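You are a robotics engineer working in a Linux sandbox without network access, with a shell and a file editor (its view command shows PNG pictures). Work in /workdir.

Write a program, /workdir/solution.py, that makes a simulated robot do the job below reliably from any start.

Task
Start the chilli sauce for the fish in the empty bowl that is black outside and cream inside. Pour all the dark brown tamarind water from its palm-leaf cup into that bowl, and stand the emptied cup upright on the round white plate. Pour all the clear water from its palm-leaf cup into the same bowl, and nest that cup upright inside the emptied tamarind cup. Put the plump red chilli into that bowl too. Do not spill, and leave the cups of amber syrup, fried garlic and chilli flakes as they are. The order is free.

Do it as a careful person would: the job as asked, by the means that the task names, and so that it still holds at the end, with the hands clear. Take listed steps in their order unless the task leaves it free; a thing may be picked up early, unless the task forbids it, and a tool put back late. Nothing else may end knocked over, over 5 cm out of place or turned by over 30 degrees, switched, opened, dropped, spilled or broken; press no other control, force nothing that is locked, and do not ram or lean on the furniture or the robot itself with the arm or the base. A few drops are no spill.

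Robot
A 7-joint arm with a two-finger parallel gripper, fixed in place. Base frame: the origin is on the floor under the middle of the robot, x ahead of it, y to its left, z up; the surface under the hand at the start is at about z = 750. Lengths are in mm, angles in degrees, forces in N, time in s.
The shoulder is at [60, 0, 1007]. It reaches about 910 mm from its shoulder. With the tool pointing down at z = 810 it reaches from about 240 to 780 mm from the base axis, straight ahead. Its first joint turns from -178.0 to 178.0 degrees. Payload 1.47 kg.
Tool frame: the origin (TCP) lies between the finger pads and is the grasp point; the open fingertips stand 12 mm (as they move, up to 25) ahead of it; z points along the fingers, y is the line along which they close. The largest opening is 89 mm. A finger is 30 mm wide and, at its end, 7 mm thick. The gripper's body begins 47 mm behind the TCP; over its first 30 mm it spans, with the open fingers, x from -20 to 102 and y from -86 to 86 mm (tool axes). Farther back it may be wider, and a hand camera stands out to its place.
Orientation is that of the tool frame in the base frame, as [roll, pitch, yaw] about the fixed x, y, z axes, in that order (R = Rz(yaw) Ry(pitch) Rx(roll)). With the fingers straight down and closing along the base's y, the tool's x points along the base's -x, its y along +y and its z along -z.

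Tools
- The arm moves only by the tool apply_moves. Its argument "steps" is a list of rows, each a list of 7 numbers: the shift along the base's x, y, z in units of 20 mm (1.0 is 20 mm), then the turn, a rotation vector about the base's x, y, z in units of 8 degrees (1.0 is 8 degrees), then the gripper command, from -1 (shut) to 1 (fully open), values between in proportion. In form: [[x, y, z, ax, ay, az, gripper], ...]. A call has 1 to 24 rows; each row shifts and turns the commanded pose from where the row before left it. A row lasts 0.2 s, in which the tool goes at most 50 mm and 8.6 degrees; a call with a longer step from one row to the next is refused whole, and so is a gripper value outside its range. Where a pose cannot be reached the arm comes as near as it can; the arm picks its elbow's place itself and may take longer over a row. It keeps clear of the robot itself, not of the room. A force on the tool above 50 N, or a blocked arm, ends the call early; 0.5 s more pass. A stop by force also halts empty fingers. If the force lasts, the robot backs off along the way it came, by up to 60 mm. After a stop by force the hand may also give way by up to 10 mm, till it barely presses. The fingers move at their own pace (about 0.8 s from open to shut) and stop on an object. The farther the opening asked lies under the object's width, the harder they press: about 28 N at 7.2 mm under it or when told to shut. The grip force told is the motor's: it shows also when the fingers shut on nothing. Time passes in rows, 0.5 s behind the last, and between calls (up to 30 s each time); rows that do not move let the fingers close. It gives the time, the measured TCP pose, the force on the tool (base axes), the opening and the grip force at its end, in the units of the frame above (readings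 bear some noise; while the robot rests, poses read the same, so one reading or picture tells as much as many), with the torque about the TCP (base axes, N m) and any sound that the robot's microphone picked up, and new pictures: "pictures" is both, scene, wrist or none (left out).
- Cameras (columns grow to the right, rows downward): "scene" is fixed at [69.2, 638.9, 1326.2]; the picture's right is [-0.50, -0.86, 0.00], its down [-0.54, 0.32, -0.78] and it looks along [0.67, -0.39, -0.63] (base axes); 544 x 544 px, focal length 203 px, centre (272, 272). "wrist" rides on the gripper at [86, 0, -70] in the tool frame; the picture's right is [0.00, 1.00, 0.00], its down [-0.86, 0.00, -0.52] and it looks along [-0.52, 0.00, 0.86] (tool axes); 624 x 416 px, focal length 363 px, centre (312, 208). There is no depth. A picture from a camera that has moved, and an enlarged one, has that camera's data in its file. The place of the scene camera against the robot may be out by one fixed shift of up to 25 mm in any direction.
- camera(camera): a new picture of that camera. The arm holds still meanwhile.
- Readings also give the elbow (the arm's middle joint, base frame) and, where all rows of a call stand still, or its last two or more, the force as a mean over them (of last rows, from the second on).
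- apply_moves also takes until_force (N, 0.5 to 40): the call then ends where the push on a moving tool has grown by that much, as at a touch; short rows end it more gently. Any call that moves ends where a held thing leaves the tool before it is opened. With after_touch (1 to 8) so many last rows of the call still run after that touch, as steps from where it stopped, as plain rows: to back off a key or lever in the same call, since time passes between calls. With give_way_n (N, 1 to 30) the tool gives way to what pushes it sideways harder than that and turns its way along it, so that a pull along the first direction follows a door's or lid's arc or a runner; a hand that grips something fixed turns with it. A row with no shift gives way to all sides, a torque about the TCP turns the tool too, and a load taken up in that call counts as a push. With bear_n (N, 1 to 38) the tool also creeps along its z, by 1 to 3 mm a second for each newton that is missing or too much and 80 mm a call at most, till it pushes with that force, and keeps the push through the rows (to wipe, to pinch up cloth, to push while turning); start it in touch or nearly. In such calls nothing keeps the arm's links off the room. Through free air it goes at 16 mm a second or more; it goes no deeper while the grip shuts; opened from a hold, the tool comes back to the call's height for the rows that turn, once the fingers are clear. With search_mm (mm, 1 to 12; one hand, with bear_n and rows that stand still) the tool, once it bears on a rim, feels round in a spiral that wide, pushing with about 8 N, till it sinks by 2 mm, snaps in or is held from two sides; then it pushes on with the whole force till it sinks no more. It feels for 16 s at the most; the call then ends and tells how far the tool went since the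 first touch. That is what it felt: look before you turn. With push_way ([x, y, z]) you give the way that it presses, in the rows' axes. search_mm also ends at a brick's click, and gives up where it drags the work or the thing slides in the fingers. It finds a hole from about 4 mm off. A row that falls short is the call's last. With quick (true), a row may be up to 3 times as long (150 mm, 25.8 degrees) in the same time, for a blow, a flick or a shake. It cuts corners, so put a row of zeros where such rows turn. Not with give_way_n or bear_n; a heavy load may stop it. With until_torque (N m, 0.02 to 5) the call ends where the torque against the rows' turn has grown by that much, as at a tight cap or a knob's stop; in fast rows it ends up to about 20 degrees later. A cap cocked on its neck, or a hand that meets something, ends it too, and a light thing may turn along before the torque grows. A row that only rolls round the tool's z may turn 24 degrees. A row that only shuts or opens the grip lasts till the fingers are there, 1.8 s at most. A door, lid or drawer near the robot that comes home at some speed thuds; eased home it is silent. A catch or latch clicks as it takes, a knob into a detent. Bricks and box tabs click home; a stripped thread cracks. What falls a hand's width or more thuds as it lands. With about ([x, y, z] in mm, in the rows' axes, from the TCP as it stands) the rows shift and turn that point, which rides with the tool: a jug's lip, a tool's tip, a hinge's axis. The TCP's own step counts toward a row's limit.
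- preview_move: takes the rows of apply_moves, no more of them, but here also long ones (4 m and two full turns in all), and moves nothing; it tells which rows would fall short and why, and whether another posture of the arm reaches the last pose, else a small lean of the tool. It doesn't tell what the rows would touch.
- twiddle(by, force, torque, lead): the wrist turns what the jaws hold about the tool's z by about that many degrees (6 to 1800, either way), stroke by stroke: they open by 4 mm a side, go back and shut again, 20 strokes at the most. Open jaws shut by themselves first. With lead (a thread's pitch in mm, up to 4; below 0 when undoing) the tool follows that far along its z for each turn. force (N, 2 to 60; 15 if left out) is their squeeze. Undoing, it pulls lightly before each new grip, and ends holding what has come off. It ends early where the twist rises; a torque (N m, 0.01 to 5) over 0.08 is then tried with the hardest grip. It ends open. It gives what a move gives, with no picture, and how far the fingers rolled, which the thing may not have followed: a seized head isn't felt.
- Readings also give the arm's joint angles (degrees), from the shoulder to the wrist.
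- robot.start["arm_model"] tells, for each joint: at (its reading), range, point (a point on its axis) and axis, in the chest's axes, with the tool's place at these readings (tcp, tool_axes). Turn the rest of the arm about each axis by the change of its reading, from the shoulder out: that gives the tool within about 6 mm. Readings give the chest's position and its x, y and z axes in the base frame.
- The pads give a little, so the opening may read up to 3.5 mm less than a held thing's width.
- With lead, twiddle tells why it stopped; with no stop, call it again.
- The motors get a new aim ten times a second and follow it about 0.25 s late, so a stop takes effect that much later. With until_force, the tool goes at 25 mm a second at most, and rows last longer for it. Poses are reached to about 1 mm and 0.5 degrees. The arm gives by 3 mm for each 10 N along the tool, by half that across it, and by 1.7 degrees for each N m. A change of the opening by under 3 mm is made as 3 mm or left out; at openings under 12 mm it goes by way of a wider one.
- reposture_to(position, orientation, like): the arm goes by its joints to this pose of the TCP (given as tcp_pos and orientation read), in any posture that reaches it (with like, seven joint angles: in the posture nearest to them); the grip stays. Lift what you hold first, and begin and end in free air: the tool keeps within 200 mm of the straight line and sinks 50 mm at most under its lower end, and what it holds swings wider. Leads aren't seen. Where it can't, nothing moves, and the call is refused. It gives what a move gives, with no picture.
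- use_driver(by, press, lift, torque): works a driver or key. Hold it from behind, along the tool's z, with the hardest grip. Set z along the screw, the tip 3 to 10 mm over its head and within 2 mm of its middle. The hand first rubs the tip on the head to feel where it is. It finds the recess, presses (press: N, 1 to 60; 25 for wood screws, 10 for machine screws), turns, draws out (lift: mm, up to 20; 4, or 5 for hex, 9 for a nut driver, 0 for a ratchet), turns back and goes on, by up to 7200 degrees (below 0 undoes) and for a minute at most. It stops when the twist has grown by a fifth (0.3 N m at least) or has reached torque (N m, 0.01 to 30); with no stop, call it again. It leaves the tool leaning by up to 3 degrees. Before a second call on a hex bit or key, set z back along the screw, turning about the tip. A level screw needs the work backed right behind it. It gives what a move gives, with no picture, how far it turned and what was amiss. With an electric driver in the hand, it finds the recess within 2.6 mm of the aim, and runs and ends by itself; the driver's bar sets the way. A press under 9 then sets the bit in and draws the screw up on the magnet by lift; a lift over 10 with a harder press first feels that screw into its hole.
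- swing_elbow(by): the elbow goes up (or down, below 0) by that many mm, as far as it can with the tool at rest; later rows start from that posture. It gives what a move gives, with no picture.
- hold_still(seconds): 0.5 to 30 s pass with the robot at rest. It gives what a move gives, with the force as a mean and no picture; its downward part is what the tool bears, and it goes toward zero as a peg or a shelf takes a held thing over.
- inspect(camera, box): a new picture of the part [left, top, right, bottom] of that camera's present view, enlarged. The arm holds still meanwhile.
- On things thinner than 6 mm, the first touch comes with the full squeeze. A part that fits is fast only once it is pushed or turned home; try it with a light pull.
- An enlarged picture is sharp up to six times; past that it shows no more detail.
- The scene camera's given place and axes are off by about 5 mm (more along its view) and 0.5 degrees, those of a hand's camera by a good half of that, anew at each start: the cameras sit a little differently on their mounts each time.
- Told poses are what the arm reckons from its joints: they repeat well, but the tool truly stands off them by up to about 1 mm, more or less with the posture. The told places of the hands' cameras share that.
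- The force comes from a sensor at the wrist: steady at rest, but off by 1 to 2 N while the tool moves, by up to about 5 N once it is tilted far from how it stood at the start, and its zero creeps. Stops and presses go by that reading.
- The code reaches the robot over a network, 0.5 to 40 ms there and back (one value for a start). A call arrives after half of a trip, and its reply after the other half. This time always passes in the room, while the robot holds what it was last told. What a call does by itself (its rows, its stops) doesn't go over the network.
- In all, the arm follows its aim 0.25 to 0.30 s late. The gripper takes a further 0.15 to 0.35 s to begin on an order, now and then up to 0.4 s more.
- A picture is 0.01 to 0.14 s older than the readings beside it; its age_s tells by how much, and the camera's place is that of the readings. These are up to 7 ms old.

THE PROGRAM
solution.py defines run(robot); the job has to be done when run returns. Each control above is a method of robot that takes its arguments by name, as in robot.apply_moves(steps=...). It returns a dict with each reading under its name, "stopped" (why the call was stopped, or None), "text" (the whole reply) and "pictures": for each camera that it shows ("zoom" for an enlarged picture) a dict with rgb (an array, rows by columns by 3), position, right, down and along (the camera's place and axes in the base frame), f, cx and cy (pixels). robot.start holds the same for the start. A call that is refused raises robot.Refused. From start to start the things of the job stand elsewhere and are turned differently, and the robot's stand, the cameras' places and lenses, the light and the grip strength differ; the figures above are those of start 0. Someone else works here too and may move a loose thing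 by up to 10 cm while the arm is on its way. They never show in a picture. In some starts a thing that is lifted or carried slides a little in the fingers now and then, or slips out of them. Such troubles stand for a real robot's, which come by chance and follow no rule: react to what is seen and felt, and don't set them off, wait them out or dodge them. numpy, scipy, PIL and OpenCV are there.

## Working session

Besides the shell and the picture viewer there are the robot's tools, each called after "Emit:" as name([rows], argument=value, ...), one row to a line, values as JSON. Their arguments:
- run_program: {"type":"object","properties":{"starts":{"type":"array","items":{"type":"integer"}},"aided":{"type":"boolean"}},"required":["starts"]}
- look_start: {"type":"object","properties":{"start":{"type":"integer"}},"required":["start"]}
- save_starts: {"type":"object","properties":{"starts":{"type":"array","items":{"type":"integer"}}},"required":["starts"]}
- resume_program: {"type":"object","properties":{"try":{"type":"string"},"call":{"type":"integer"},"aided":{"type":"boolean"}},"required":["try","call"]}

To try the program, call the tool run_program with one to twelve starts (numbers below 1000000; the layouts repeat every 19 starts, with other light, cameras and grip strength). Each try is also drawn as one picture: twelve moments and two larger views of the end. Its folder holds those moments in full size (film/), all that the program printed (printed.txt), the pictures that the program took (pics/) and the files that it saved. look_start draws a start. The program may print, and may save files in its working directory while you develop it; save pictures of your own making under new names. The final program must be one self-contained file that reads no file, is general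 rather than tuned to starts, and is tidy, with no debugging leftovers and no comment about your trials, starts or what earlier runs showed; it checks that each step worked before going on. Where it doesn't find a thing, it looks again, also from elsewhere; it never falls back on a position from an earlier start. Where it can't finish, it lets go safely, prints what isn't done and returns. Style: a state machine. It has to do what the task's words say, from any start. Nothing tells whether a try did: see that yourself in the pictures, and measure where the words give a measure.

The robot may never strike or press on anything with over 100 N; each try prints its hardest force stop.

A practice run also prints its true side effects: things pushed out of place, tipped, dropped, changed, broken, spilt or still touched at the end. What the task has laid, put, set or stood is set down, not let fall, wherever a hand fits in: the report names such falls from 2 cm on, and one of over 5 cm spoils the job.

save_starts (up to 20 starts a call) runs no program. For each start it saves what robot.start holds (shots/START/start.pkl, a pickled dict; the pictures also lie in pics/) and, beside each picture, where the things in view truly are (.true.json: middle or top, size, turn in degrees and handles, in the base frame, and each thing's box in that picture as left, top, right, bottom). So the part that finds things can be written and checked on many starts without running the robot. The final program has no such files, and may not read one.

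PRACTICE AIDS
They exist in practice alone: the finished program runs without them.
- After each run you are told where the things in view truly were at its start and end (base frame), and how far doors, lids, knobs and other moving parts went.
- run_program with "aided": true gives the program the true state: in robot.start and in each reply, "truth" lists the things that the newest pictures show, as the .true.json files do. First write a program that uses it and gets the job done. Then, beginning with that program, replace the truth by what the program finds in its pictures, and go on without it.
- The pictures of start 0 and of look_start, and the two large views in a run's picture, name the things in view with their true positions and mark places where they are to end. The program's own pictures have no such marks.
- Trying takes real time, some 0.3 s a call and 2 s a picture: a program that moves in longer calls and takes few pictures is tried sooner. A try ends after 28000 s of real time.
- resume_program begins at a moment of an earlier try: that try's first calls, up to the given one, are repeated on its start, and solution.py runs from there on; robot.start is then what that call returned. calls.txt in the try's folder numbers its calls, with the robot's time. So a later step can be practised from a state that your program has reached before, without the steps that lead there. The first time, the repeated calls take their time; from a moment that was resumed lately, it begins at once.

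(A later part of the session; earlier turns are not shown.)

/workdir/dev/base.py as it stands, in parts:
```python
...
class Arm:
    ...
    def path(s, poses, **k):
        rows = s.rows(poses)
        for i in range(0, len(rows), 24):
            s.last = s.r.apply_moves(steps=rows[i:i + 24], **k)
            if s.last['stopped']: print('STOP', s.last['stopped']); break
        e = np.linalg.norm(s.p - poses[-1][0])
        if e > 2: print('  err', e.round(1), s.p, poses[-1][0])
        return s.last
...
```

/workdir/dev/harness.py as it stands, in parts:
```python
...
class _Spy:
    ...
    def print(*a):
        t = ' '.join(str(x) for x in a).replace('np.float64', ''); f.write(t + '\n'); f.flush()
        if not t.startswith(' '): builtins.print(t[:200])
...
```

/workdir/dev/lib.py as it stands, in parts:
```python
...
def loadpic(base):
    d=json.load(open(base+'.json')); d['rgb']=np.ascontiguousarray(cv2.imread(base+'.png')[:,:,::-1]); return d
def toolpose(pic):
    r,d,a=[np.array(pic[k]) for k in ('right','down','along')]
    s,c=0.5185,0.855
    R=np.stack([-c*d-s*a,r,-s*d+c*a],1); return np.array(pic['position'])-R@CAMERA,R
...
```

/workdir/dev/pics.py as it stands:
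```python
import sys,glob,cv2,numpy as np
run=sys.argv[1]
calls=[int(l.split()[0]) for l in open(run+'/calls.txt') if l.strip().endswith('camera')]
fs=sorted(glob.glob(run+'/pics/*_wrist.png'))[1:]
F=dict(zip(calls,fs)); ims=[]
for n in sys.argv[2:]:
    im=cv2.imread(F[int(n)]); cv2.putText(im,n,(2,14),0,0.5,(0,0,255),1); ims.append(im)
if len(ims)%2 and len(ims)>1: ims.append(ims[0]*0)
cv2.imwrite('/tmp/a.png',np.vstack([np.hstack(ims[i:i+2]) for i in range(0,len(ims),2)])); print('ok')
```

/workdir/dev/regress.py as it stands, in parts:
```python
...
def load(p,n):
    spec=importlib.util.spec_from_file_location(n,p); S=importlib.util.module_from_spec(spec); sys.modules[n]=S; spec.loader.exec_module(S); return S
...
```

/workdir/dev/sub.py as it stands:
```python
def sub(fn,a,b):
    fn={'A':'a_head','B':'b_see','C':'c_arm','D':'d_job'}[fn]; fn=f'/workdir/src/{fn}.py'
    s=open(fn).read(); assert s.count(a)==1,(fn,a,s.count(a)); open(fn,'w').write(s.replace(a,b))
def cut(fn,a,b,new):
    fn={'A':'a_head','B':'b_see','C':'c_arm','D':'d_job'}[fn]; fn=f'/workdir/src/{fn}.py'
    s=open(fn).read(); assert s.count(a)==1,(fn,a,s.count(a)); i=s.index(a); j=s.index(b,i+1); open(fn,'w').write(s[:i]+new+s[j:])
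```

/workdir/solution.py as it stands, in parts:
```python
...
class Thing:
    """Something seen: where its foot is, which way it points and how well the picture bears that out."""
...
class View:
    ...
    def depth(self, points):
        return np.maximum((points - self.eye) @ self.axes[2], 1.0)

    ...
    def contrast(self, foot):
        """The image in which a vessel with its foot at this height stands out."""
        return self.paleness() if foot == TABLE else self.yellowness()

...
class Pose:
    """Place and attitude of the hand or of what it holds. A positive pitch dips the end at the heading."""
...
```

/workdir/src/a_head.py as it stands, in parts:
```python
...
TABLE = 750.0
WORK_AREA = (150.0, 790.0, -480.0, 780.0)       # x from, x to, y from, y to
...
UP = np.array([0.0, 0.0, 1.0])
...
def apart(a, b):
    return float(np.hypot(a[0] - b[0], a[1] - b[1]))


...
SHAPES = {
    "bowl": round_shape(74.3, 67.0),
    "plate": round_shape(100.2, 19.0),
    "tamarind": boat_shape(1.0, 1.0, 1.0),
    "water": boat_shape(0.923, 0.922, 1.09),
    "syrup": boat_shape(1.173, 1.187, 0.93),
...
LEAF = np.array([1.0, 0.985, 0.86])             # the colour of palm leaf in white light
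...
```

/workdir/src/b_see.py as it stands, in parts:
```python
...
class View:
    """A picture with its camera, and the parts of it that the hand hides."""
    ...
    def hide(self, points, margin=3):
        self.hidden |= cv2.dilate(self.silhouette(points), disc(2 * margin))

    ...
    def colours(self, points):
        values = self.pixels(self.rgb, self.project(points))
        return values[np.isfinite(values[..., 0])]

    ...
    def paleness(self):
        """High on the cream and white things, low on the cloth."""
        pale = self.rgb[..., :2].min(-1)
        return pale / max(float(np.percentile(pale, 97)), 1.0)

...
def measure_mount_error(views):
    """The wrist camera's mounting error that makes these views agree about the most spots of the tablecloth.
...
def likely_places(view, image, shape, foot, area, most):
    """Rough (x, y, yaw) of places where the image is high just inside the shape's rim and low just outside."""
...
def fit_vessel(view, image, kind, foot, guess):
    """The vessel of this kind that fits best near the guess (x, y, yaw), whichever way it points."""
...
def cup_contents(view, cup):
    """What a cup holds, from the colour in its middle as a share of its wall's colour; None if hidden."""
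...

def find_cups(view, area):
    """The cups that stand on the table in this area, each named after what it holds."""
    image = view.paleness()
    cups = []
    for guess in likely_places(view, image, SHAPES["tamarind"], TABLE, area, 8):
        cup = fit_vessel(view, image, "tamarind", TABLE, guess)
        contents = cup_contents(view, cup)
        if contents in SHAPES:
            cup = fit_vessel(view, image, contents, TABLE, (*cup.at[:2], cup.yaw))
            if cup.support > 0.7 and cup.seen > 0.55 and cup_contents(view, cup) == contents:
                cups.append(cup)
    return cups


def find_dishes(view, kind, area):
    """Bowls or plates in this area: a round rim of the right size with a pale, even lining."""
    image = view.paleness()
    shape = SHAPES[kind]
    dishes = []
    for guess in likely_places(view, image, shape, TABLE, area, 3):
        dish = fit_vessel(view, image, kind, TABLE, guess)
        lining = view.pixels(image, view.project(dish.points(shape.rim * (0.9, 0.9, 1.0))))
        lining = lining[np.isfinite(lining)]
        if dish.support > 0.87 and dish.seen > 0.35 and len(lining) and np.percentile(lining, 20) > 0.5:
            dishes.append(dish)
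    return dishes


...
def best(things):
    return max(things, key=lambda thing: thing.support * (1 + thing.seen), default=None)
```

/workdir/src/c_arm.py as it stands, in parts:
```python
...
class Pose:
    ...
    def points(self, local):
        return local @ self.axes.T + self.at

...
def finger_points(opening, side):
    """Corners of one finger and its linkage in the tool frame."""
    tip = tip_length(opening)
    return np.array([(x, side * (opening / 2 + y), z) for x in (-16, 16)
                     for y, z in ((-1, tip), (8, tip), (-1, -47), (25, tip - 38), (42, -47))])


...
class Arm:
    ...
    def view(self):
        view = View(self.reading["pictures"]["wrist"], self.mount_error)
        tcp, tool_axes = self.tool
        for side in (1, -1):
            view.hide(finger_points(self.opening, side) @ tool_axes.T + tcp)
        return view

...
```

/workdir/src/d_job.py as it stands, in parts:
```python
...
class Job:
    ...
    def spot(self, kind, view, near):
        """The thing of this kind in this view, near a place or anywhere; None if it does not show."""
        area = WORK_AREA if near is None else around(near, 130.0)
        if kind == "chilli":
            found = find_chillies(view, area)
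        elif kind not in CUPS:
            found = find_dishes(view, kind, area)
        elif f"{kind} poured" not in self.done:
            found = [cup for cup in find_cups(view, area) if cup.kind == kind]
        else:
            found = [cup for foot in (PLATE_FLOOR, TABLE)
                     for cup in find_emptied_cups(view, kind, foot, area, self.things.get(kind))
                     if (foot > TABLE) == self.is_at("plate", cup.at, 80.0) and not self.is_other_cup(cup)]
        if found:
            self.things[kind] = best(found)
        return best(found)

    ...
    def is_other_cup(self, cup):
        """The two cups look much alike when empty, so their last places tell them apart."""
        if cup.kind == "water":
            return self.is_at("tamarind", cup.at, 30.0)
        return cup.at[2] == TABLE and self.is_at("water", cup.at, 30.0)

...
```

View /workdir/runs/079_start5001/film.png

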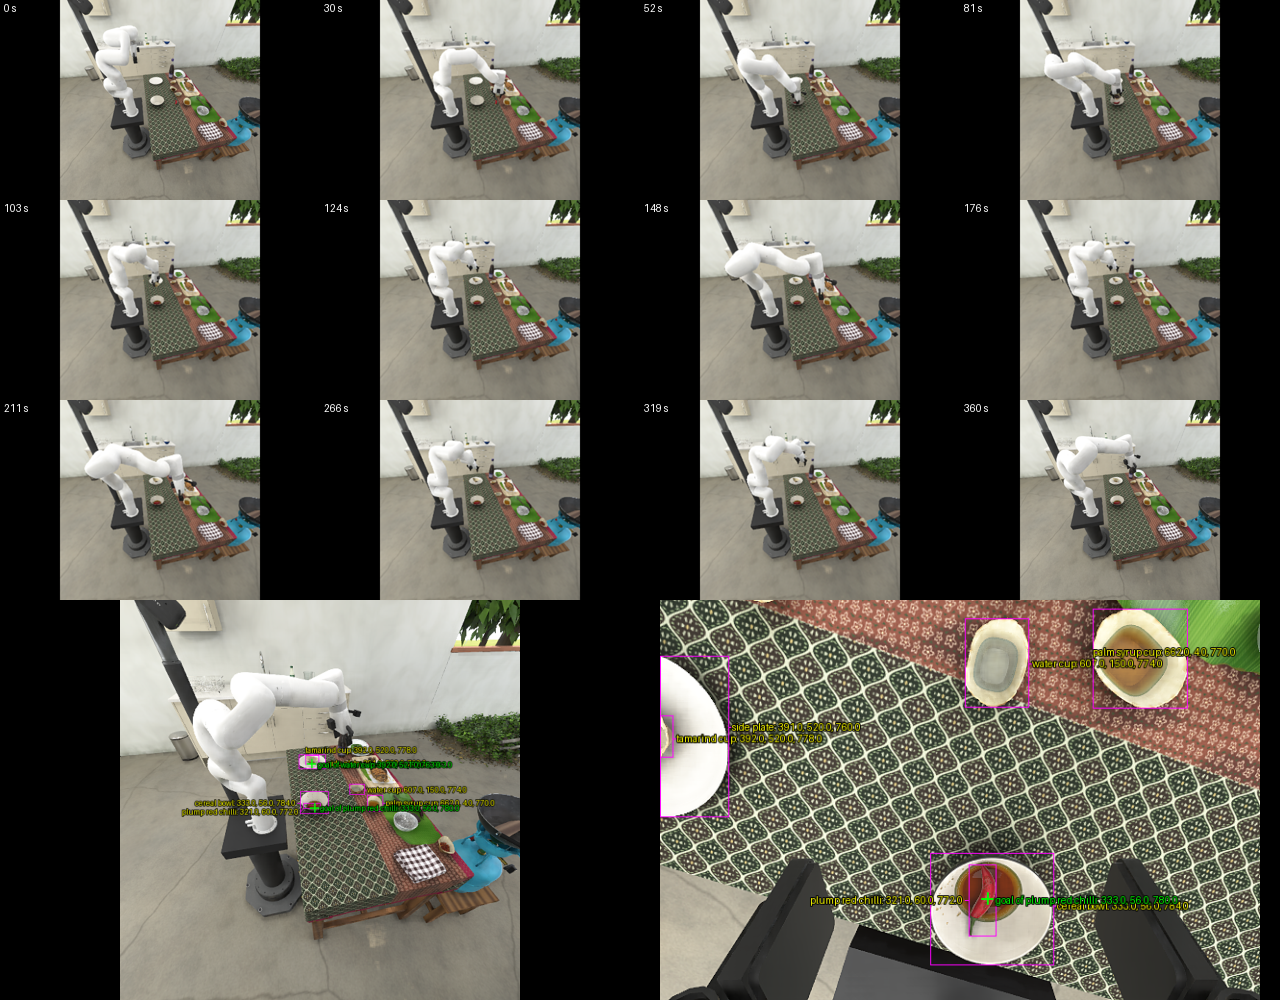

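```bash
cd /workdir && cat > dev/w5001.py <<'E'
exec(open('/workdir/dev/lib.py').read())
run=sys.argv[1]; true=np.array([float(sys.argv[2]),float(sys.argv[3])])
fs=sorted(glob.glob(run+'/pics/*_wrist.png'))[1:]
def mk(f,err):
    pic=loadpic(f[:-4]); v=View(pic,err); tcp,R=toolpose(pic)
    for s in (1,-1): v.hide(finger_points(88,s)@R.T+tcp)
    return v
err=measure_mount_error([mk(f,np.zeros(6)) for f in fs[:4]]); print(err)
for f in fs[1:4]+fs[23:33]:
    v=mk(f,err); im=v.paleness()
    for g in likely_places(v,im,SHAPES['tamarind'],TABLE,WORK_AREA,8):
        if apart(g,true)<40:
            for kind in ('tamarind','water'):
                cup=fit_vessel(v,im,kind,TABLE,g)
                rim=SHAPES[cup.kind].rim
                wall=v.colours(cup.points(rim*(0.88,0.88,0.9))); middle=v.colours(cup.points(np.vstack([rim*(s,s,0)+UP*16 for s in (0.1,0.2,0.3,0.38)])))
                if len(wall)<10 or len(middle)<10: continue
                cream=np.percentile(wall,70,axis=0); c2=np.where(cream>250,LEAF*(cream/LEAF).max(),cream)
                r=np.median(middle,0)/c2
                print(f[-13:],kind,cup.at,'%.2f %.2f'%(cup.support,cup.seen),cup_contents(v,cup),cream,np.median(middle,0),r,'b/r %.3f'%(r[2]/r[0]),'raw %.3f'%((np.median(middle,0)/cream)[2]/(np.median(middle,0)/cream)[0]))
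E
python3 dev/w5001.py runs/079_start5001 607 150; python3 dev/pics.py runs/079_start5001 4 79 81 83
```

```text
[-2.2   1.98  1.23  0.13  0.01  0.04]
004_wrist.png tamarind [612.89 155.07 750.  ] 0.59 1.00 water [243.38 227.4  184.83] [178.91 174.61 151.58] [0.74 0.77 0.82] b/r 1.116 raw 1.116
004_wrist.png water [607.43 152.24 750.  ] 0.96 1.00 water [253.15 241.84 202.07] [180.05 175.78 152.96] [0.71 0.73 0.76] b/r 1.064 raw 1.064
007_wrist.png tamarind [607.07 146.84 750.  ] 0.67 1.00 water [207.58 185.87 155.14] [139.99 136.57 117.71] [0.67 0.73 0.76] b/r 1.125 raw 1.125
007_wrist.png water [607.79 152.33 750.  ] 0.90 1.00 water [219.38 201.27 166.4 ] [151.3  146.98 128.37] [0.69 0.73 0.77] b/r 1.119 raw 1.119
009_wrist.png tamarind [607.64 156.66 750.  ] 0.72 1.00 nothing [254.07 252.19 227.68] [205.76 200.61 177.22] [0.78 0.77 0.78] b/r 1.001 raw 0.961
009_wrist.png water [606.67 148.2  750.  ] 0.94 1.00 nothing [254.35 254.15 225.33] [218.14 212.29 186.94] [0.83 0.82 0.83] b/r 0.996 raw 0.967
089_wrist.png tamarind [604.44 152.6  750.  ] 0.65 1.00 water [253.93 249.98 209.51] [188.1  183.16 159.61] [0.74 0.73 0.76] b/r 1.028 raw 1.028
089_wrist.png water [607.28 151.49 750.  ] 0.90 1.00 nothing [254.16 249.92 212.27] [189.82 185.05 160.92] [0.75 0.74 0.76] b/r 1.015 raw 1.015
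091_wrist.png tamarind [603.99 150.77 750.  ] 0.84 1.00 nothing [254.31 254.01 224.07] [188.01 183.52 159.12] [0.72 0.72 0.71] b/r 0.984 raw 0.961
091_wrist.png water [606.63 151.44 750.  ] 0.91 1.00 nothing [254.29 253.56 220.38] [191.06 186.08 161.38] [0.74 0.73 0.73] b/r 0.987 raw 0.975
094_wrist.png tamarind [603.78 149.43 750.  ] 0.65 1.00 nothing [254.5  253.59 223.42] [195.52 190.34 166.45] [0.75 0.74 0.74] b/r 0.990 raw 0.970
094_wrist.png water [606.3  151.58 750.  ] 0.95 1.00 nothing [254.45 253.44 221.85] [196.36 191.62 167.19] [0.76 0.75 0.75] b/r 0.990 raw 0.977
096_wrist.png tamarind [611.5  154.81 750.  ] 0.75 0.74 water [250.75 237.24 198.06] [192.83 188.04 165.64] [0.77 0.79 0.84] b/r 1.088 raw 1.088
096_wrist.png water [607.44 151.87 750.  ] 0.93 0.82 nothing [254.06 251.31 214.92] [194.51 189.77 166.87] [0.76 0.76 0.78] b/r 1.018 raw 1.014
111_wrist.png tamarind [611.21 154.99 750.  ] 0.79 0.72 water [253.67 252.21 214.17] [209.6  204.9  180.26] [0.82 0.81 0.84] b/r 1.028 raw 1.019
111_wrist.png water [607.45 152.12 750.  ] 0.94 0.79 nothing [254.36 254.07 236.74] [211.38 205.66 181.42] [0.77 0.76 0.77] b/r 0.998 raw 0.922
ok
```

View /tmp/a.png

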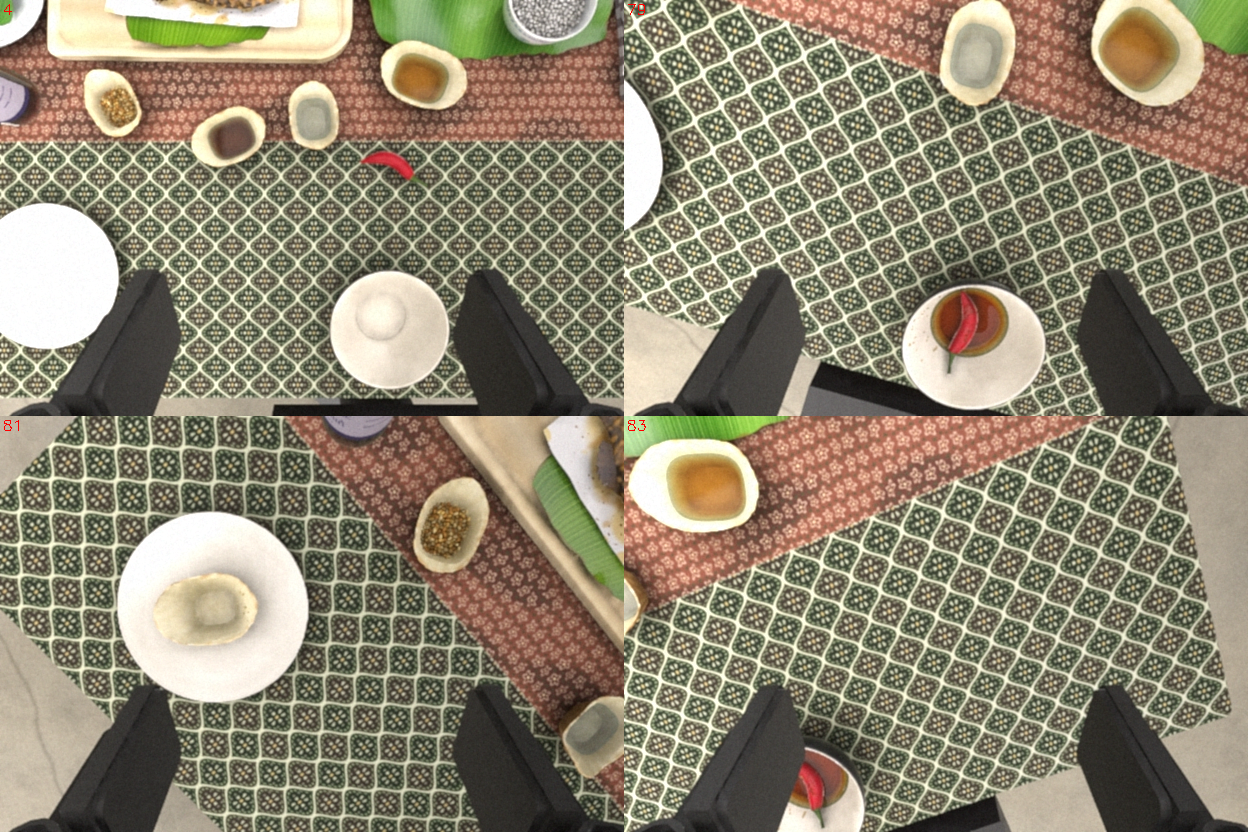

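```bash
cd /workdir && cat dev/bright.py; echo -----; cat dev/regress.py; nproc; ls runs | wc -l; ls runs/*/log.pkl | wc -l; python3 dev/pics.py runs/079_start5000 41 45 51 53; cat runs/079_start5000/printed.txt | head -5; ls runs/079_start5000 runs/079_start5000/film
```

```text
exec(open('/workdir/dev/lib.py').read())
import os
# brightness of the cloth, cell by cell, against the median over all starts
P={}
for d in glob.glob('shots/*')+['runs/068_start20','runs/062_start26','runs/068_start65','runs/057_start316','runs/068_start1']:
    f=sorted(glob.glob(d+'/pics/*_wrist.png'))[0]
    v=View(loadpic(f[:-4]),np.zeros(6)); v.hidden[265:]=1
    plan,_=v.plan(v.rgb,TABLE,(380,640,-150,450),4.0)
    ok=np.isfinite(plan[...,0]); px=plan[ok]
    g=px[px[:,1]>px[:,0]*0.85]
    if len(g)<300: continue
    P[d]=(np.percentile(g[:,1],10),np.percentile(g[:,1],30),np.percentile(v.rgb[...,1],97),(v.rgb.min(-1)>248).mean(),len(g))
for d,v in sorted(P.items(),key=lambda kv:kv[1][1]): print(d.split('/')[1],'%.0f %.0f %.0f %.2f %d'%v,end=' | ')
-----
import sys,importlib.util
exec(open('/workdir/dev/lib.py').read())
from multiprocessing import Pool
def load(p,n):
    spec=importlib.util.spec_from_file_location(n,p); S=importlib.util.module_from_spec(spec); sys.modules[n]=S; spec.loader.exec_module(S); return S
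O=load('/workdir/dev/final_v2.py','O'); N=load('/workdir/solution.py','N')
def det(S,v,e):
    r=[]
    if e['state']=='survey' or not e['held']:
        r+=S.find_cups(v,WORK_AREA)+S.find_dishes(v,'bowl',WORK_AREA)+S.find_dishes(v,'plate',WORK_AREA)
        if e['state']!='survey' and e['item']!='chilli':
            for k,f,tag in (('tamarind',PLATE_FLOOR,'T'),('water',TABLE,'W')):
                for t in S.find_emptied_cups(v,k,f,around(v.on_level(np.array([[312.,170]]),TABLE)[0],130)): t.kind=tag; r.append(t)
    return r
def one(run):
    out=[]; n=0
    for e,l,mk in runviews(run):
        if e['held']: continue
        v=mk(); a,b=det(O,v,e),det(N,v,e); n+=len(a)
        for X,Y,tag in ((a,b,'LOST'),(b,a,'NEW')):
            for t in X:
                if not any(u.kind==t.kind and apart(u.at,t.at)<1.5 and (t.kind in('bowl','plate') or abs(wrap(u.yaw-t.yaw))<5) for u in Y):
                    out.append('%s %d %s/%s %s %s %s yaw %.0f %.2f/%.2f'%(run[5:],e['n'],e['state'],e['item'],tag,t.kind,t.at[:2].round(),t.yaw,t.support,t.seen))
    return n,out
if __name__=='__main__':
    with Pool(4) as p:
        R=p.map(one,sys.argv[1:])
    print(sum(r[0] for r in R))
    for r in R:
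        for o in r[1]: print(o)
2
244
112
ok
pick: the thing slipped out of the fingers
The tamarind cup was full when it fell; some may have been spilt.
pick: the tamarind cannot be found
pick: the tamarind cannot be found
pick: the tamarind cannot be found
runs/079_start5000:
calls.txt
film
film.png
pics
printed.txt
solution.py

runs/079_start5000/film:
00_0s.png
01_30s.png
02_55s.png
03_74s.png
04_92s.png
05_123s.png
06_148s.png
07_186s.png
08_221s.png
09_262s.png
10_334s.png
11_388s.png
```

View /tmp/a.png

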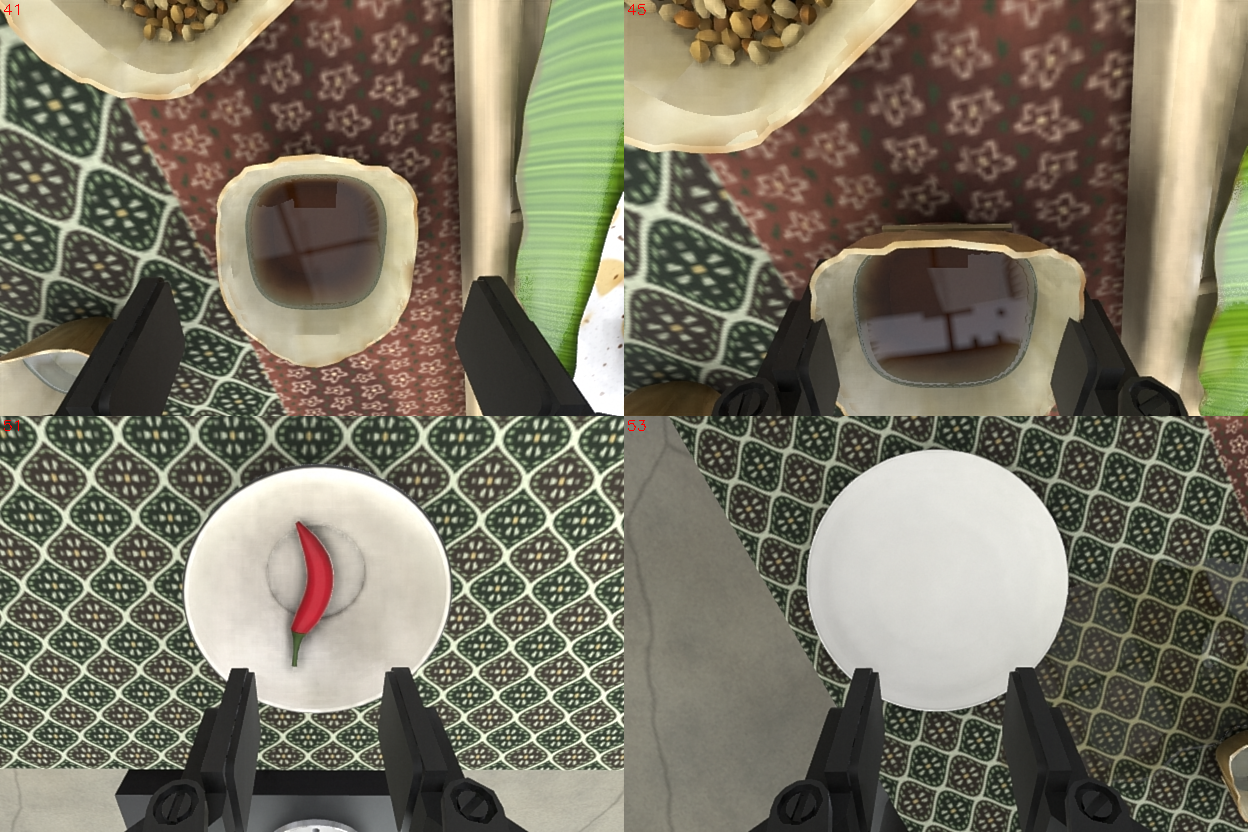

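```bash
cd /workdir && cat > dev/cast.py <<'E'
exec(open('/workdir/dev/lib.py').read())
P={}
seen=set()
for d in sorted(glob.glob('runs/0[3-9]*')):
    s=d.split('start')[1]
    fs=sorted(glob.glob(d+'/pics/*_wrist.png'))
    if s in seen or len(fs)<25: continue
    pic=loadpic(fs[2][:-4])
    if abs(pic['along'][2]+1)>0.01: continue
    seen.add(s)
    v=View(pic,np.zeros(6)); v.hidden[265:]=1
    plan,_=v.plan(v.rgb,TABLE,(420,540,-150,450),4.0)
    px=plan[np.isfinite(plan[...,0])]
    g=px[(px[:,1]>px[:,0]*0.8)&(px[:,1]<np.percentile(px[:,1],50))]
    m=np.median(g,0); P[s]=(m[1],np.median(g[:,0]/g[:,1]),np.median(g[:,2]/g[:,1]),(v.rgb.max(-1)>250).mean(), v.rgb.mean())
A=np.array(list(P.values())); print(len(A)); print(np.percentile(A,[0,5,25,50,75,95,100],axis=0).round(3))
for s in ('5001','20','65','5005','1001'): print(s,np.round(P.get(s,0),3))
E
python3 dev/cast.py
```

```text
94
[[ 53.03   0.87   0.75   0.    81.49]
 [ 66.22   0.91   0.8    0.    98.67]
 [ 76.66   0.93   0.82   0.   107.78]
 [ 82.23   0.95   0.84   0.03 113.69]
 [ 90.2    0.97   0.86   0.05 120.95]
 [100.16   1.     0.88   0.1  132.64]
 [135.01   1.03   0.91   0.19 166.03]]
5001 [100.83   1.01   0.8    0.13 135.25]
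20 [135.01   0.96   0.83   0.19 166.03]
65 [ 84.77   0.95   0.83   0.08 124.22]
5005 [ 80.38   0.93   0.83   0.05 116.69]
1001 [53.03  0.98  0.82  0.   81.49]
```

```bash
cd /workdir && python3 - <<'E'
import sys; sys.path.insert(0,'dev')
from sub import *
cut('B','def find_cups(view, area):','def find_dishes','''def find_cups(view, area):
    """The cups that stand on the table in this area, each named after what it holds.

    Clear water hardly shows in glare, so a cup that seems empty passes for the water cup if its shape fits well.
    """
    image = view.paleness()
    cups = []
    for guess in likely_places(view, image, SHAPES["tamarind"], TABLE, area, 8):
        cup = fit_vessel(view, image, "tamarind", TABLE, guess)
        contents = cup_contents(view, cup)
        if contents:
            cup = fit_vessel(view, image, "water" if contents == "nothing" else contents, TABLE, (*cup.at[:2], cup.yaw))
            contents = cup_contents(view, cup)
            clear = contents == "nothing" and cup.kind == "water" and cup.support > 0.82
            if cup.support > 0.7 and cup.seen > 0.55 and (contents == cup.kind or clear):
                cups.append(cup)
    return cups


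''')
sub('D','''            found = [cup for cup in find_cups(view, area) if cup.kind == kind]
''','''            found = [cup for cup in find_cups(view, area) if cup.kind == kind and not self.is_other_cup(cup)]
''')
E
grep -n "def is_other_cup" -A6 src/d_job.py; python3 - <<'E'
import pickle
L=pickle.load(open('/workdir/runs/078_start58/log.pkl','rb'))
print(L[0]['reply'].keys()); print(L[1]['reply'].keys())
E
ls shots | tr '\n' ' '
```

```text
392:    def is_other_cup(self, cup):
393-        """The two cups look much alike when empty, so their last places tell them apart."""
394-        if cup.kind == "water":
395-            return self.is_at("tamarind", cup.at, 30.0)
396-        return cup.at[2] == TABLE and self.is_at("water", cup.at, 30.0)
397-
398-    def sight_again(self, thing, slack):
dict_keys(['stopped', 'text', 'taken'])
dict_keys(['stopped', 'text', 'clock', 'tcp_pos', 'orientation', 'contact_force', 'mean force', 'ft_torque', 'width', 'grasp_force', 'joint angles', 'elbow', "joints allow a turn about the tool's z of", 'chest position', 'chest axes'])
0 1 10 1000 1001 1002 1003 1004 1005 1006 1007 1008 1009 1010 1011 1012 1013 1014 1015 1016 1017 1018 1019 1020 1021 1022 1023 1024 1025 1026 1027 1028 1029 1030 1031 1032 1033 1034 1035 1036 1037 1038 1039 1040 1041 1042 1043 1044 1045 1046 1047 1048 1049 1050 1051 1052 1053 1054 1055 1056 1057 1058 1059 1060 1061 1062 1063 1064 1065 1066 1067 1068 1069 1070 1071 1072 1073 1074 1075 1076 1077 1078 1079 1080 1081 1082 1083 1084 1085 1086 1087 1088 1089 1090 1091 1092 1093 1094 1095 1096 1097 1098 1099 11 12 13 14 15 16 17 18 2 3 4 5 6 7 8 9 
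```

Emit:
save_starts(starts=[2006,58,65,2008,2009,2010,2011,2012,2013,2000,2001,2002,2004,2005,2007])

```text
shots/2006: start.pkl, pics/000_scene.true.json, pics/000_wrist.true.json
shots/58: start.pkl, pics/000_scene.true.json, pics/000_wrist.true.json
shots/65: start.pkl, pics/000_scene.true.json, pics/000_wrist.true.json
shots/2008: start.pkl, pics/000_scene.true.json, pics/000_wrist.true.json
shots/2009: start.pkl, pics/000_scene.true.json, pics/000_wrist.true.json
shots/2010: start.pkl, pics/000_scene.true.json, pics/000_wrist.true.json
shots/2011: start.pkl, pics/000_scene.true.json, pics/000_wrist.true.json
shots/2012: start.pkl, pics/000_scene.true.json, pics/000_wrist.true.json
shots/2013: start.pkl, pics/000_scene.true.json, pics/000_wrist.true.json
shots/2000: start.pkl, pics/000_scene.true.json, pics/000_wrist.true.json
shots/2001: start.pkl, pics/000_scene.true.json, pics/000_wrist.true.json
shots/2002: start.pkl, pics/000_scene.true.json, pics/000_wrist.true.json
shots/2004: start.pkl, pics/000_scene.true.json, pics/000_wrist.true.json
shots/2005: start.pkl, pics/000_scene.true.json, pics/000_wrist.true.json
shots/2007: start.pkl, pics/000_scene.true.json, pics/000_wrist.true.json
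```

```bash
cd /workdir && python3 - <<'E'
import sys; sys.path.insert(0,'dev')
from sub import *
sub('D','''            found = [cup for cup in find_cups(view, area) if cup.kind == kind and not self.is_other_cup(cup)]
''','''            found = [cup for cup in find_cups(view, area)
                     if cup.kind == kind and (kind == "tamarind" or not self.is_other_cup(cup))]
''')
E
cat > dev/stress.py <<'E'
"""replay a logged try with its own solution.py, note the perception calls, redo them with the present source under other light"""
import sys,glob,json,pickle,copy,re,os,types,time
import numpy as np,cv2
cv2.setNumThreads(1)
from multiprocessing import Pool
def module(src,n):
    m=types.ModuleType(n); sys.modules[n]=m; exec(compile(src,n,'exec'),m.__dict__); return m
def loadpic(base):
    d=json.load(open(base+'.json')); d['rgb']=np.ascontiguousarray(cv2.imread(base+'.png')[:,:,::-1]); return d
FN=('measure_mount_error','find_cups','find_dishes','find_chillies','find_bottles','find_emptied_cups','refit','holds_liquid','gap_share','likeness','is_bare','chilli_shows_in','fits_better')
def record(run):
    cache='/tmp/rec_'+os.path.basename(run)+'.pkl'
    if os.path.exists(cache): return pickle.load(open(cache,'rb'))
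    src=open(run+'/solution.py').read(); inject='_cnt' in src
    O=module(src.split('# ---- development harness')[0],'O')
    L=pickle.load(open(run+'/log.pkl','rb')); fs=sorted(glob.glob(run+'/pics/*_wrist.png'))[1:]
    class R:
        class Refused(Exception): pass
        start=pickle.load(open('shots/%s/start.pkl'%run.split('start')[1],'rb')); n=0; k=0
        def __getattr__(s,name):
            def f(**kw):
                if R.n>=len(L) or L[R.n]['name']!=name: raise KeyboardInterrupt
                r=dict(L[R.n]['reply']); R.n+=1
                if name=='camera': p=loadpic(fs[R.k][:-4]); p['file']=fs[R.k]; r['pictures']={'wrist':p}; R.k+=1
                return r
            return f
    vi=O.View.__init__
    def init(s,p,e): vi(s,p,e); s.file=p['file']; s.err=np.array(e)
    O.View.__init__=init
    rm=O.View.remount
    def remount(s,e): rm(s,e); s.err=np.array(e)
    O.View.remount=remount
    calls=[]; depth=[0]; cnt=[0]
    def pack(a):
        if isinstance(a,O.View): return ('V',a.file,a.err.copy(),np.packbits(a.hidden))
        if isinstance(a,O.Thing): return ('T',a.kind,a.at,a.yaw,a.support,a.seen)
        if isinstance(a,O.Pose): return ('P',a.at,a.yaw,a.pitch,a.roll)
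        if isinstance(a,list): return ('L',[pack(x) for x in a])
        if isinstance(a,np.ndarray) and a.size>1e5: return ('I',)
        return ('X',a)
    def wrap(name):
        fn=getattr(O,name)
        def w(*a):
            if depth[0]==0: calls.append((name,R.n,L[R.n-1]['state'],L[R.n-1]['item'],[pack(x) for x in a]))
            depth[0]+=1
            try: r=fn(*a)
            finally: depth[0]-=1
            if name=='likeness' and inject and a[3]==1:
                cnt[0]+=1
                if cnt[0]==3: return -1.0
            return r
        setattr(O,name,w)
    for n in FN: wrap(n)
    try: O.run(R())
    except KeyboardInterrupt: pass
    print(run,'replayed',R.n,'of',len(L),flush=True)
    pickle.dump(calls,open(cache,'wb')); return calls
N=module(''.join(open('/workdir/src/%s.py'%f).read() for f in ('a_head','b_see','c_arm','d_job')),'N')
def light(run):
    v=N.View(loadpic(sorted(glob.glob(run+'/pics/*_wrist.png'))[2][:-4]),np.zeros(6)); v.hidden[265:]=1
    plan,_=v.plan(v.rgb,N.TABLE,(420,540,-150,450),4.0); px=plan[np.isfinite(plan[...,0])]
    g=px[(px[:,1]>px[:,0]*0.8)&(px[:,1]<np.percentile(px[:,1],50))]
    return np.median(g[:,1])*np.array([np.median(g[:,0]/g[:,1]),1,np.median(g[:,2]/g[:,1])])
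CAST={'n':(0.95,1,0.84),'warm':(1.03,1,0.77),'cool':(0.88,1,0.91),'grn':(0.89,1,0.78),'mag':(1.02,1,0.90)}
def unpack(p,gain):
    if p[0]=='V':
        pic=loadpic(p[1][:-4]); pic['rgb']=np.clip(pic['rgb']*gain,0,255).round()
        v=N.View(pic,p[2]); v.hidden=np.unpackbits(p[3]).reshape(v.hidden.shape); return v
    if p[0]=='T': return N.Thing(*p[1:])
    if p[0]=='P': return N.Pose(*p[1:])
    if p[0]=='L': return [unpack(x,gain) for x in p[1]]
    return p[1] if p[0]=='X' else None
def ev(c,gain):
    a=[unpack(p,gain) for p in c[4]]
    if c[0]=='refit': a[1]=a[0].contrast(a[2].at[2])
    try: return getattr(N,c[0])(*a)
    except (ValueError,cv2.error) as e: return 'EXC'
def same(t,u): return u.kind==t.kind and N.apart(u.at,t.at)<(25 if t.kind=='bottle' else 4) and (t.kind in('bowl','plate','bottle') or abs((u.yaw-t.yaw+90)%180-90)<8) and (t.kind not in N.CUPS or abs(N.wrap(u.yaw-t.yaw))<90)
def d(t): return '%s%s y%.0f %.2f/%.2f'%(t.kind,t.at[:2].round(),t.yaw,t.support,t.seen)
def diff(c,a,b):
    n=c[0]
    if isinstance(b,str): return [b]
    if n=='measure_mount_error': return ['%s -> %s'%(a.round(1),b.round(1))] if np.abs((a-b)/[1,1,1.5,.15,.15,.15]).max()>1 else []
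    if n.startswith('find'):
        return ['LOST '+d(t) for t in a if not any(same(t,u) for u in b) and t.kind not in ('syrup','garlic')]+['NEW '+d(u) for u in b if not any(N.apart(t.at,u.at)<25 and t.kind==u.kind for t in a) and u.kind not in ('syrup','garlic')]
    if n=='refit':
        ok=lambda t:t.support>0.65 and t.seen>0.12 and N.apart(t.at,c[4][2][2])<4
        return ['GONE '+d(a)+' -> '+d(b)] if ok(a) and not ok(b) else []
    if n=='gap_share': return ['%.2f -> %.2f'%(a,b)] if (a>0.2)!=(b>0.2) else []
    if n=='likeness': return ['%.2f -> %.2f'%(a,b)] if (a>0.4)!=(b>0.4) and abs(a-b)>0.06 else []
    return ['%s -> %s'%(a,b)] if a!=b else []
def one(run):
    calls=[c for c in record(run) if not ONLY or c[0] in ONLY]; base=[ev(c,np.ones(3)) for c in calls]; l0=light(run); out=[]
    for g,cast in LIGHTS:
        gain=g*np.array(CAST[cast])/l0
        for c,a in zip(calls,base):
            if c[0]=='measure_mount_error' and cast!='warm': continue
            for t in diff(c,a,ev(c,gain)): out.append('%s %d%s %s #%d %s/%s %s'%(run.split('start')[1],g,cast,c[0],c[1],c[2],c[3],t))
    print('\n'.join(out),flush=True); print('done',run,len(calls),flush=True)
LIGHTS=[(int(re.match(r'\d+',s).group()),s.lstrip('0123456789')) for s in sys.argv[1].split(',')]
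ONLY=[] if sys.argv[2]=='all' else sys.argv[2].split(',')
if __name__=='__main__':
    with Pool(2) as p: p.map(one,sys.argv[3:],1)
E
export OMP_NUM_THREADS=1 OPENBLAS_NUM_THREADS=1; time python3 dev/stress.py 110warm,110cool,55n all runs/078_start2008 runs/078_start2009 2>&1 | cut -c1-200
```

```text
runs/078_start2008 replayed 172 of 172
runs/078_start2009 replayed 174 of 174
2008 110warm find_bottles #8 survey/None LOST bottle[619. 488.] y0 1.00/0.23
2008 110warm find_bottles #8 survey/None NEW bottle[638. 530.] y0 1.00/0.80
2008 110warm find_bottles #8 survey/None LOST bottle[637. 510.] y0 1.00/0.20
2008 110warm find_bottles #8 survey/None NEW bottle[760. 566.] y0 1.00/0.52
2008 110warm find_emptied_cups #105 pick/water LOST water[480. 400.] y-90 0.85/1.00
2008 110warm find_emptied_cups #105 pick/water LOST water[480. 400.] y-91 0.93/1.00
2008 110warm find_emptied_cups #105 pick/water LOST water[480. 400.] y-91 0.93/1.00
2008 110warm find_emptied_cups #107 pick/water LOST water[480. 400.] y-91 0.93/1.00
2008 110warm find_emptied_cups #107 pick/water LOST water[480. 400.] y-91 0.93/1.00
2008 110warm find_emptied_cups #139 pick/water LOST water[479. 400.] y-91 0.85/1.00
2008 110warm find_emptied_cups #141 pick/water LOST water[479. 400.] y-92 0.93/1.00
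2008 110warm find_emptied_cups #141 pick/water LOST water[480. 400.] y-92 0.92/1.00
2008 110warm find_emptied_cups #170 check/None LOST tamarind[304. 333.] y-35 0.97/1.00
2008 110warm find_emptied_cups #170 check/None LOST tamarind[304. 333.] y-35 0.97/1.00
2008 110cool find_chillies #8 survey/None LOST chilli[ 409. -147.] y-178 1.00/0.63
2008 110cool find_bottles #8 survey/None LOST bottle[619. 488.] y0 1.00/0.23
2008 110cool find_bottles #8 survey/None NEW bottle[629. 515.] y0 1.00/3.35
2008 55n find_chillies #8 survey/None LOST chilli[ 409. -147.] y-178 1.00/0.63
2008 55n find_bottles #8 survey/None LOST bottle[637. 510.] y0 1.00/0.20
2008 55n find_bottles #8 survey/None NEW bottle[760. 566.] y0 1.00/0.54
2008 55n find_emptied_cups #107 pick/water NEW water[480. 402.] y-91 0.91/1.00
2008 55n find_emptied_cups #141 pick/water NEW water[480. 402.] y-92 0.91/1.00
done runs/078_start2008 102
2009 110warm find_cups #8 survey/None NEW water[573. 227.] y-67 0.93/1.00
2009 110warm find_emptied_cups #107 pick/water LOST water[455. 276.] y-145 0.83/1.00
2009 110warm find_emptied_cups #109 pick/water LOST water[456. 276.] y-145 0.92/1.00
2009 110warm find_emptied_cups #109 pick/water LOST water[454. 275.] y-145 0.90/1.00
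2009 110warm find_emptied_cups #109 pick/water LOST water[455. 275.] y-145 0.90/1.00
2009 110warm find_emptied_cups #141 pick/water LOST water[456. 277.] y-146 0.91/1.00
2009 110warm find_emptied_cups #141 pick/water LOST water[456. 276.] y-145 0.93/1.00
2009 110warm find_emptied_cups #141 pick/water LOST water[456. 276.] y-146 0.93/1.00
2009 110warm find_emptied_cups #143 pick/water LOST water[457. 277.] y-145 0.93/1.00
2009 110warm find_emptied_cups #143 pick/water LOST water[456. 276.] y-145 0.90/1.00
2009 110warm find_emptied_cups #143 pick/water LOST water[456. 276.] y-145 0.90/1.00
2009 110warm refit #152 nest/water GONE tamarind[372. 447.] y-36 0.96/0.58 -> tamarind[380. 441.] y-33 0.84/0.51
2009 110warm gap_share #168 nest/water 0.61 -> 0.15
2009 110cool find_cups #8 survey/None NEW tamarind[662.  66.] y-122 0.70/0.61
2009 110cool refit #152 nest/water GONE tamarind[372. 447.] y-36 0.96/0.58 -> tamarind[372. 447.] y-36 0.57/0.58
2009 110cool gap_share #168 nest/water 0.61 -> 0.17
done runs/078_start2009 110
real	1m24.867s
user	2m42.903s
sys	0m2.056s
```

```bash
cd /workdir && cat > dev/feat.py <<'E'
import sys; runs=sys.argv[1:]; sys.argv=['x','1n','all']
exec(open('/workdir/dev/stress.py').read().split("if __name__")[0])
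def feats(v,cup):
    rim=N.SHAPES[cup.kind].rim
    wall=v.colours(cup.points(rim*(0.88,0.88,0.9))); middle=v.colours(cup.points(np.vstack([rim*(s,s,0)+N.UP*16 for s in (0.1,0.2,0.3,0.38)])))
    return wall,middle,np.percentile(v.rgb[::4,::4,1],97)
def one(run):
    out=[]; l0=light(run)
    for c in record(run):
        if c[0] not in ('find_cups','find_emptied_cups'): continue
        res=ev(c,np.ones(3))
        if c[0]=='find_emptied_cups': res=[N.best(res)] if res else []
        if not res: continue
        for g,cast in [(0,'real')]+[(g,k) for g in (55,85,110,135) for k in CAST]:
            gain=np.ones(3) if not g else g*np.array(CAST[cast])/l0
            v=unpack(c[4][0],gain)
            for cup in res:
                if cup.support>0.8: out.append((run,c[1],cup.kind if c[0]=='find_cups' else 'empty' ,g,cast,l0*gain/(l0*gain)[1],*feats(v,cup)))
    return out
if __name__=='__main__':
    with Pool(2) as p: R=sum(p.map(one,runs,1),[])
    pickle.dump(R,open('/tmp/feat.pkl','wb')); print(len(R))
E
export OMP_NUM_THREADS=1 OPENBLAS_NUM_THREADS=1; time python3 dev/feat.py runs/078_* runs/076_start200[012457] 2>&1 | cut -c1-200
```

```text
runs/078_start1074 replayed 204 of 204
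runs/078_start2006 replayed 230 of 230
runs/078_start2010 replayed 205 of 205
runs/078_start2011 replayed 175 of 175
runs/078_start2012 replayed 206 of 206
runs/078_start2013 replayed 291 of 291
runs/078_start58 replayed 175 of 175
runs/078_start65 replayed 249 of 249
runs/076_start2000 replayed 177 of 177
runs/076_start2001 replayed 234 of 234
runs/076_start2002 replayed 173 of 173
runs/076_start2005 replayed 173 of 173
runs/076_start2004 replayed 182 of 182
runs/076_start2007 replayed 172 of 172
9219
real	4m50.386s
user	8m52.180s
sys	0m7.794s
```

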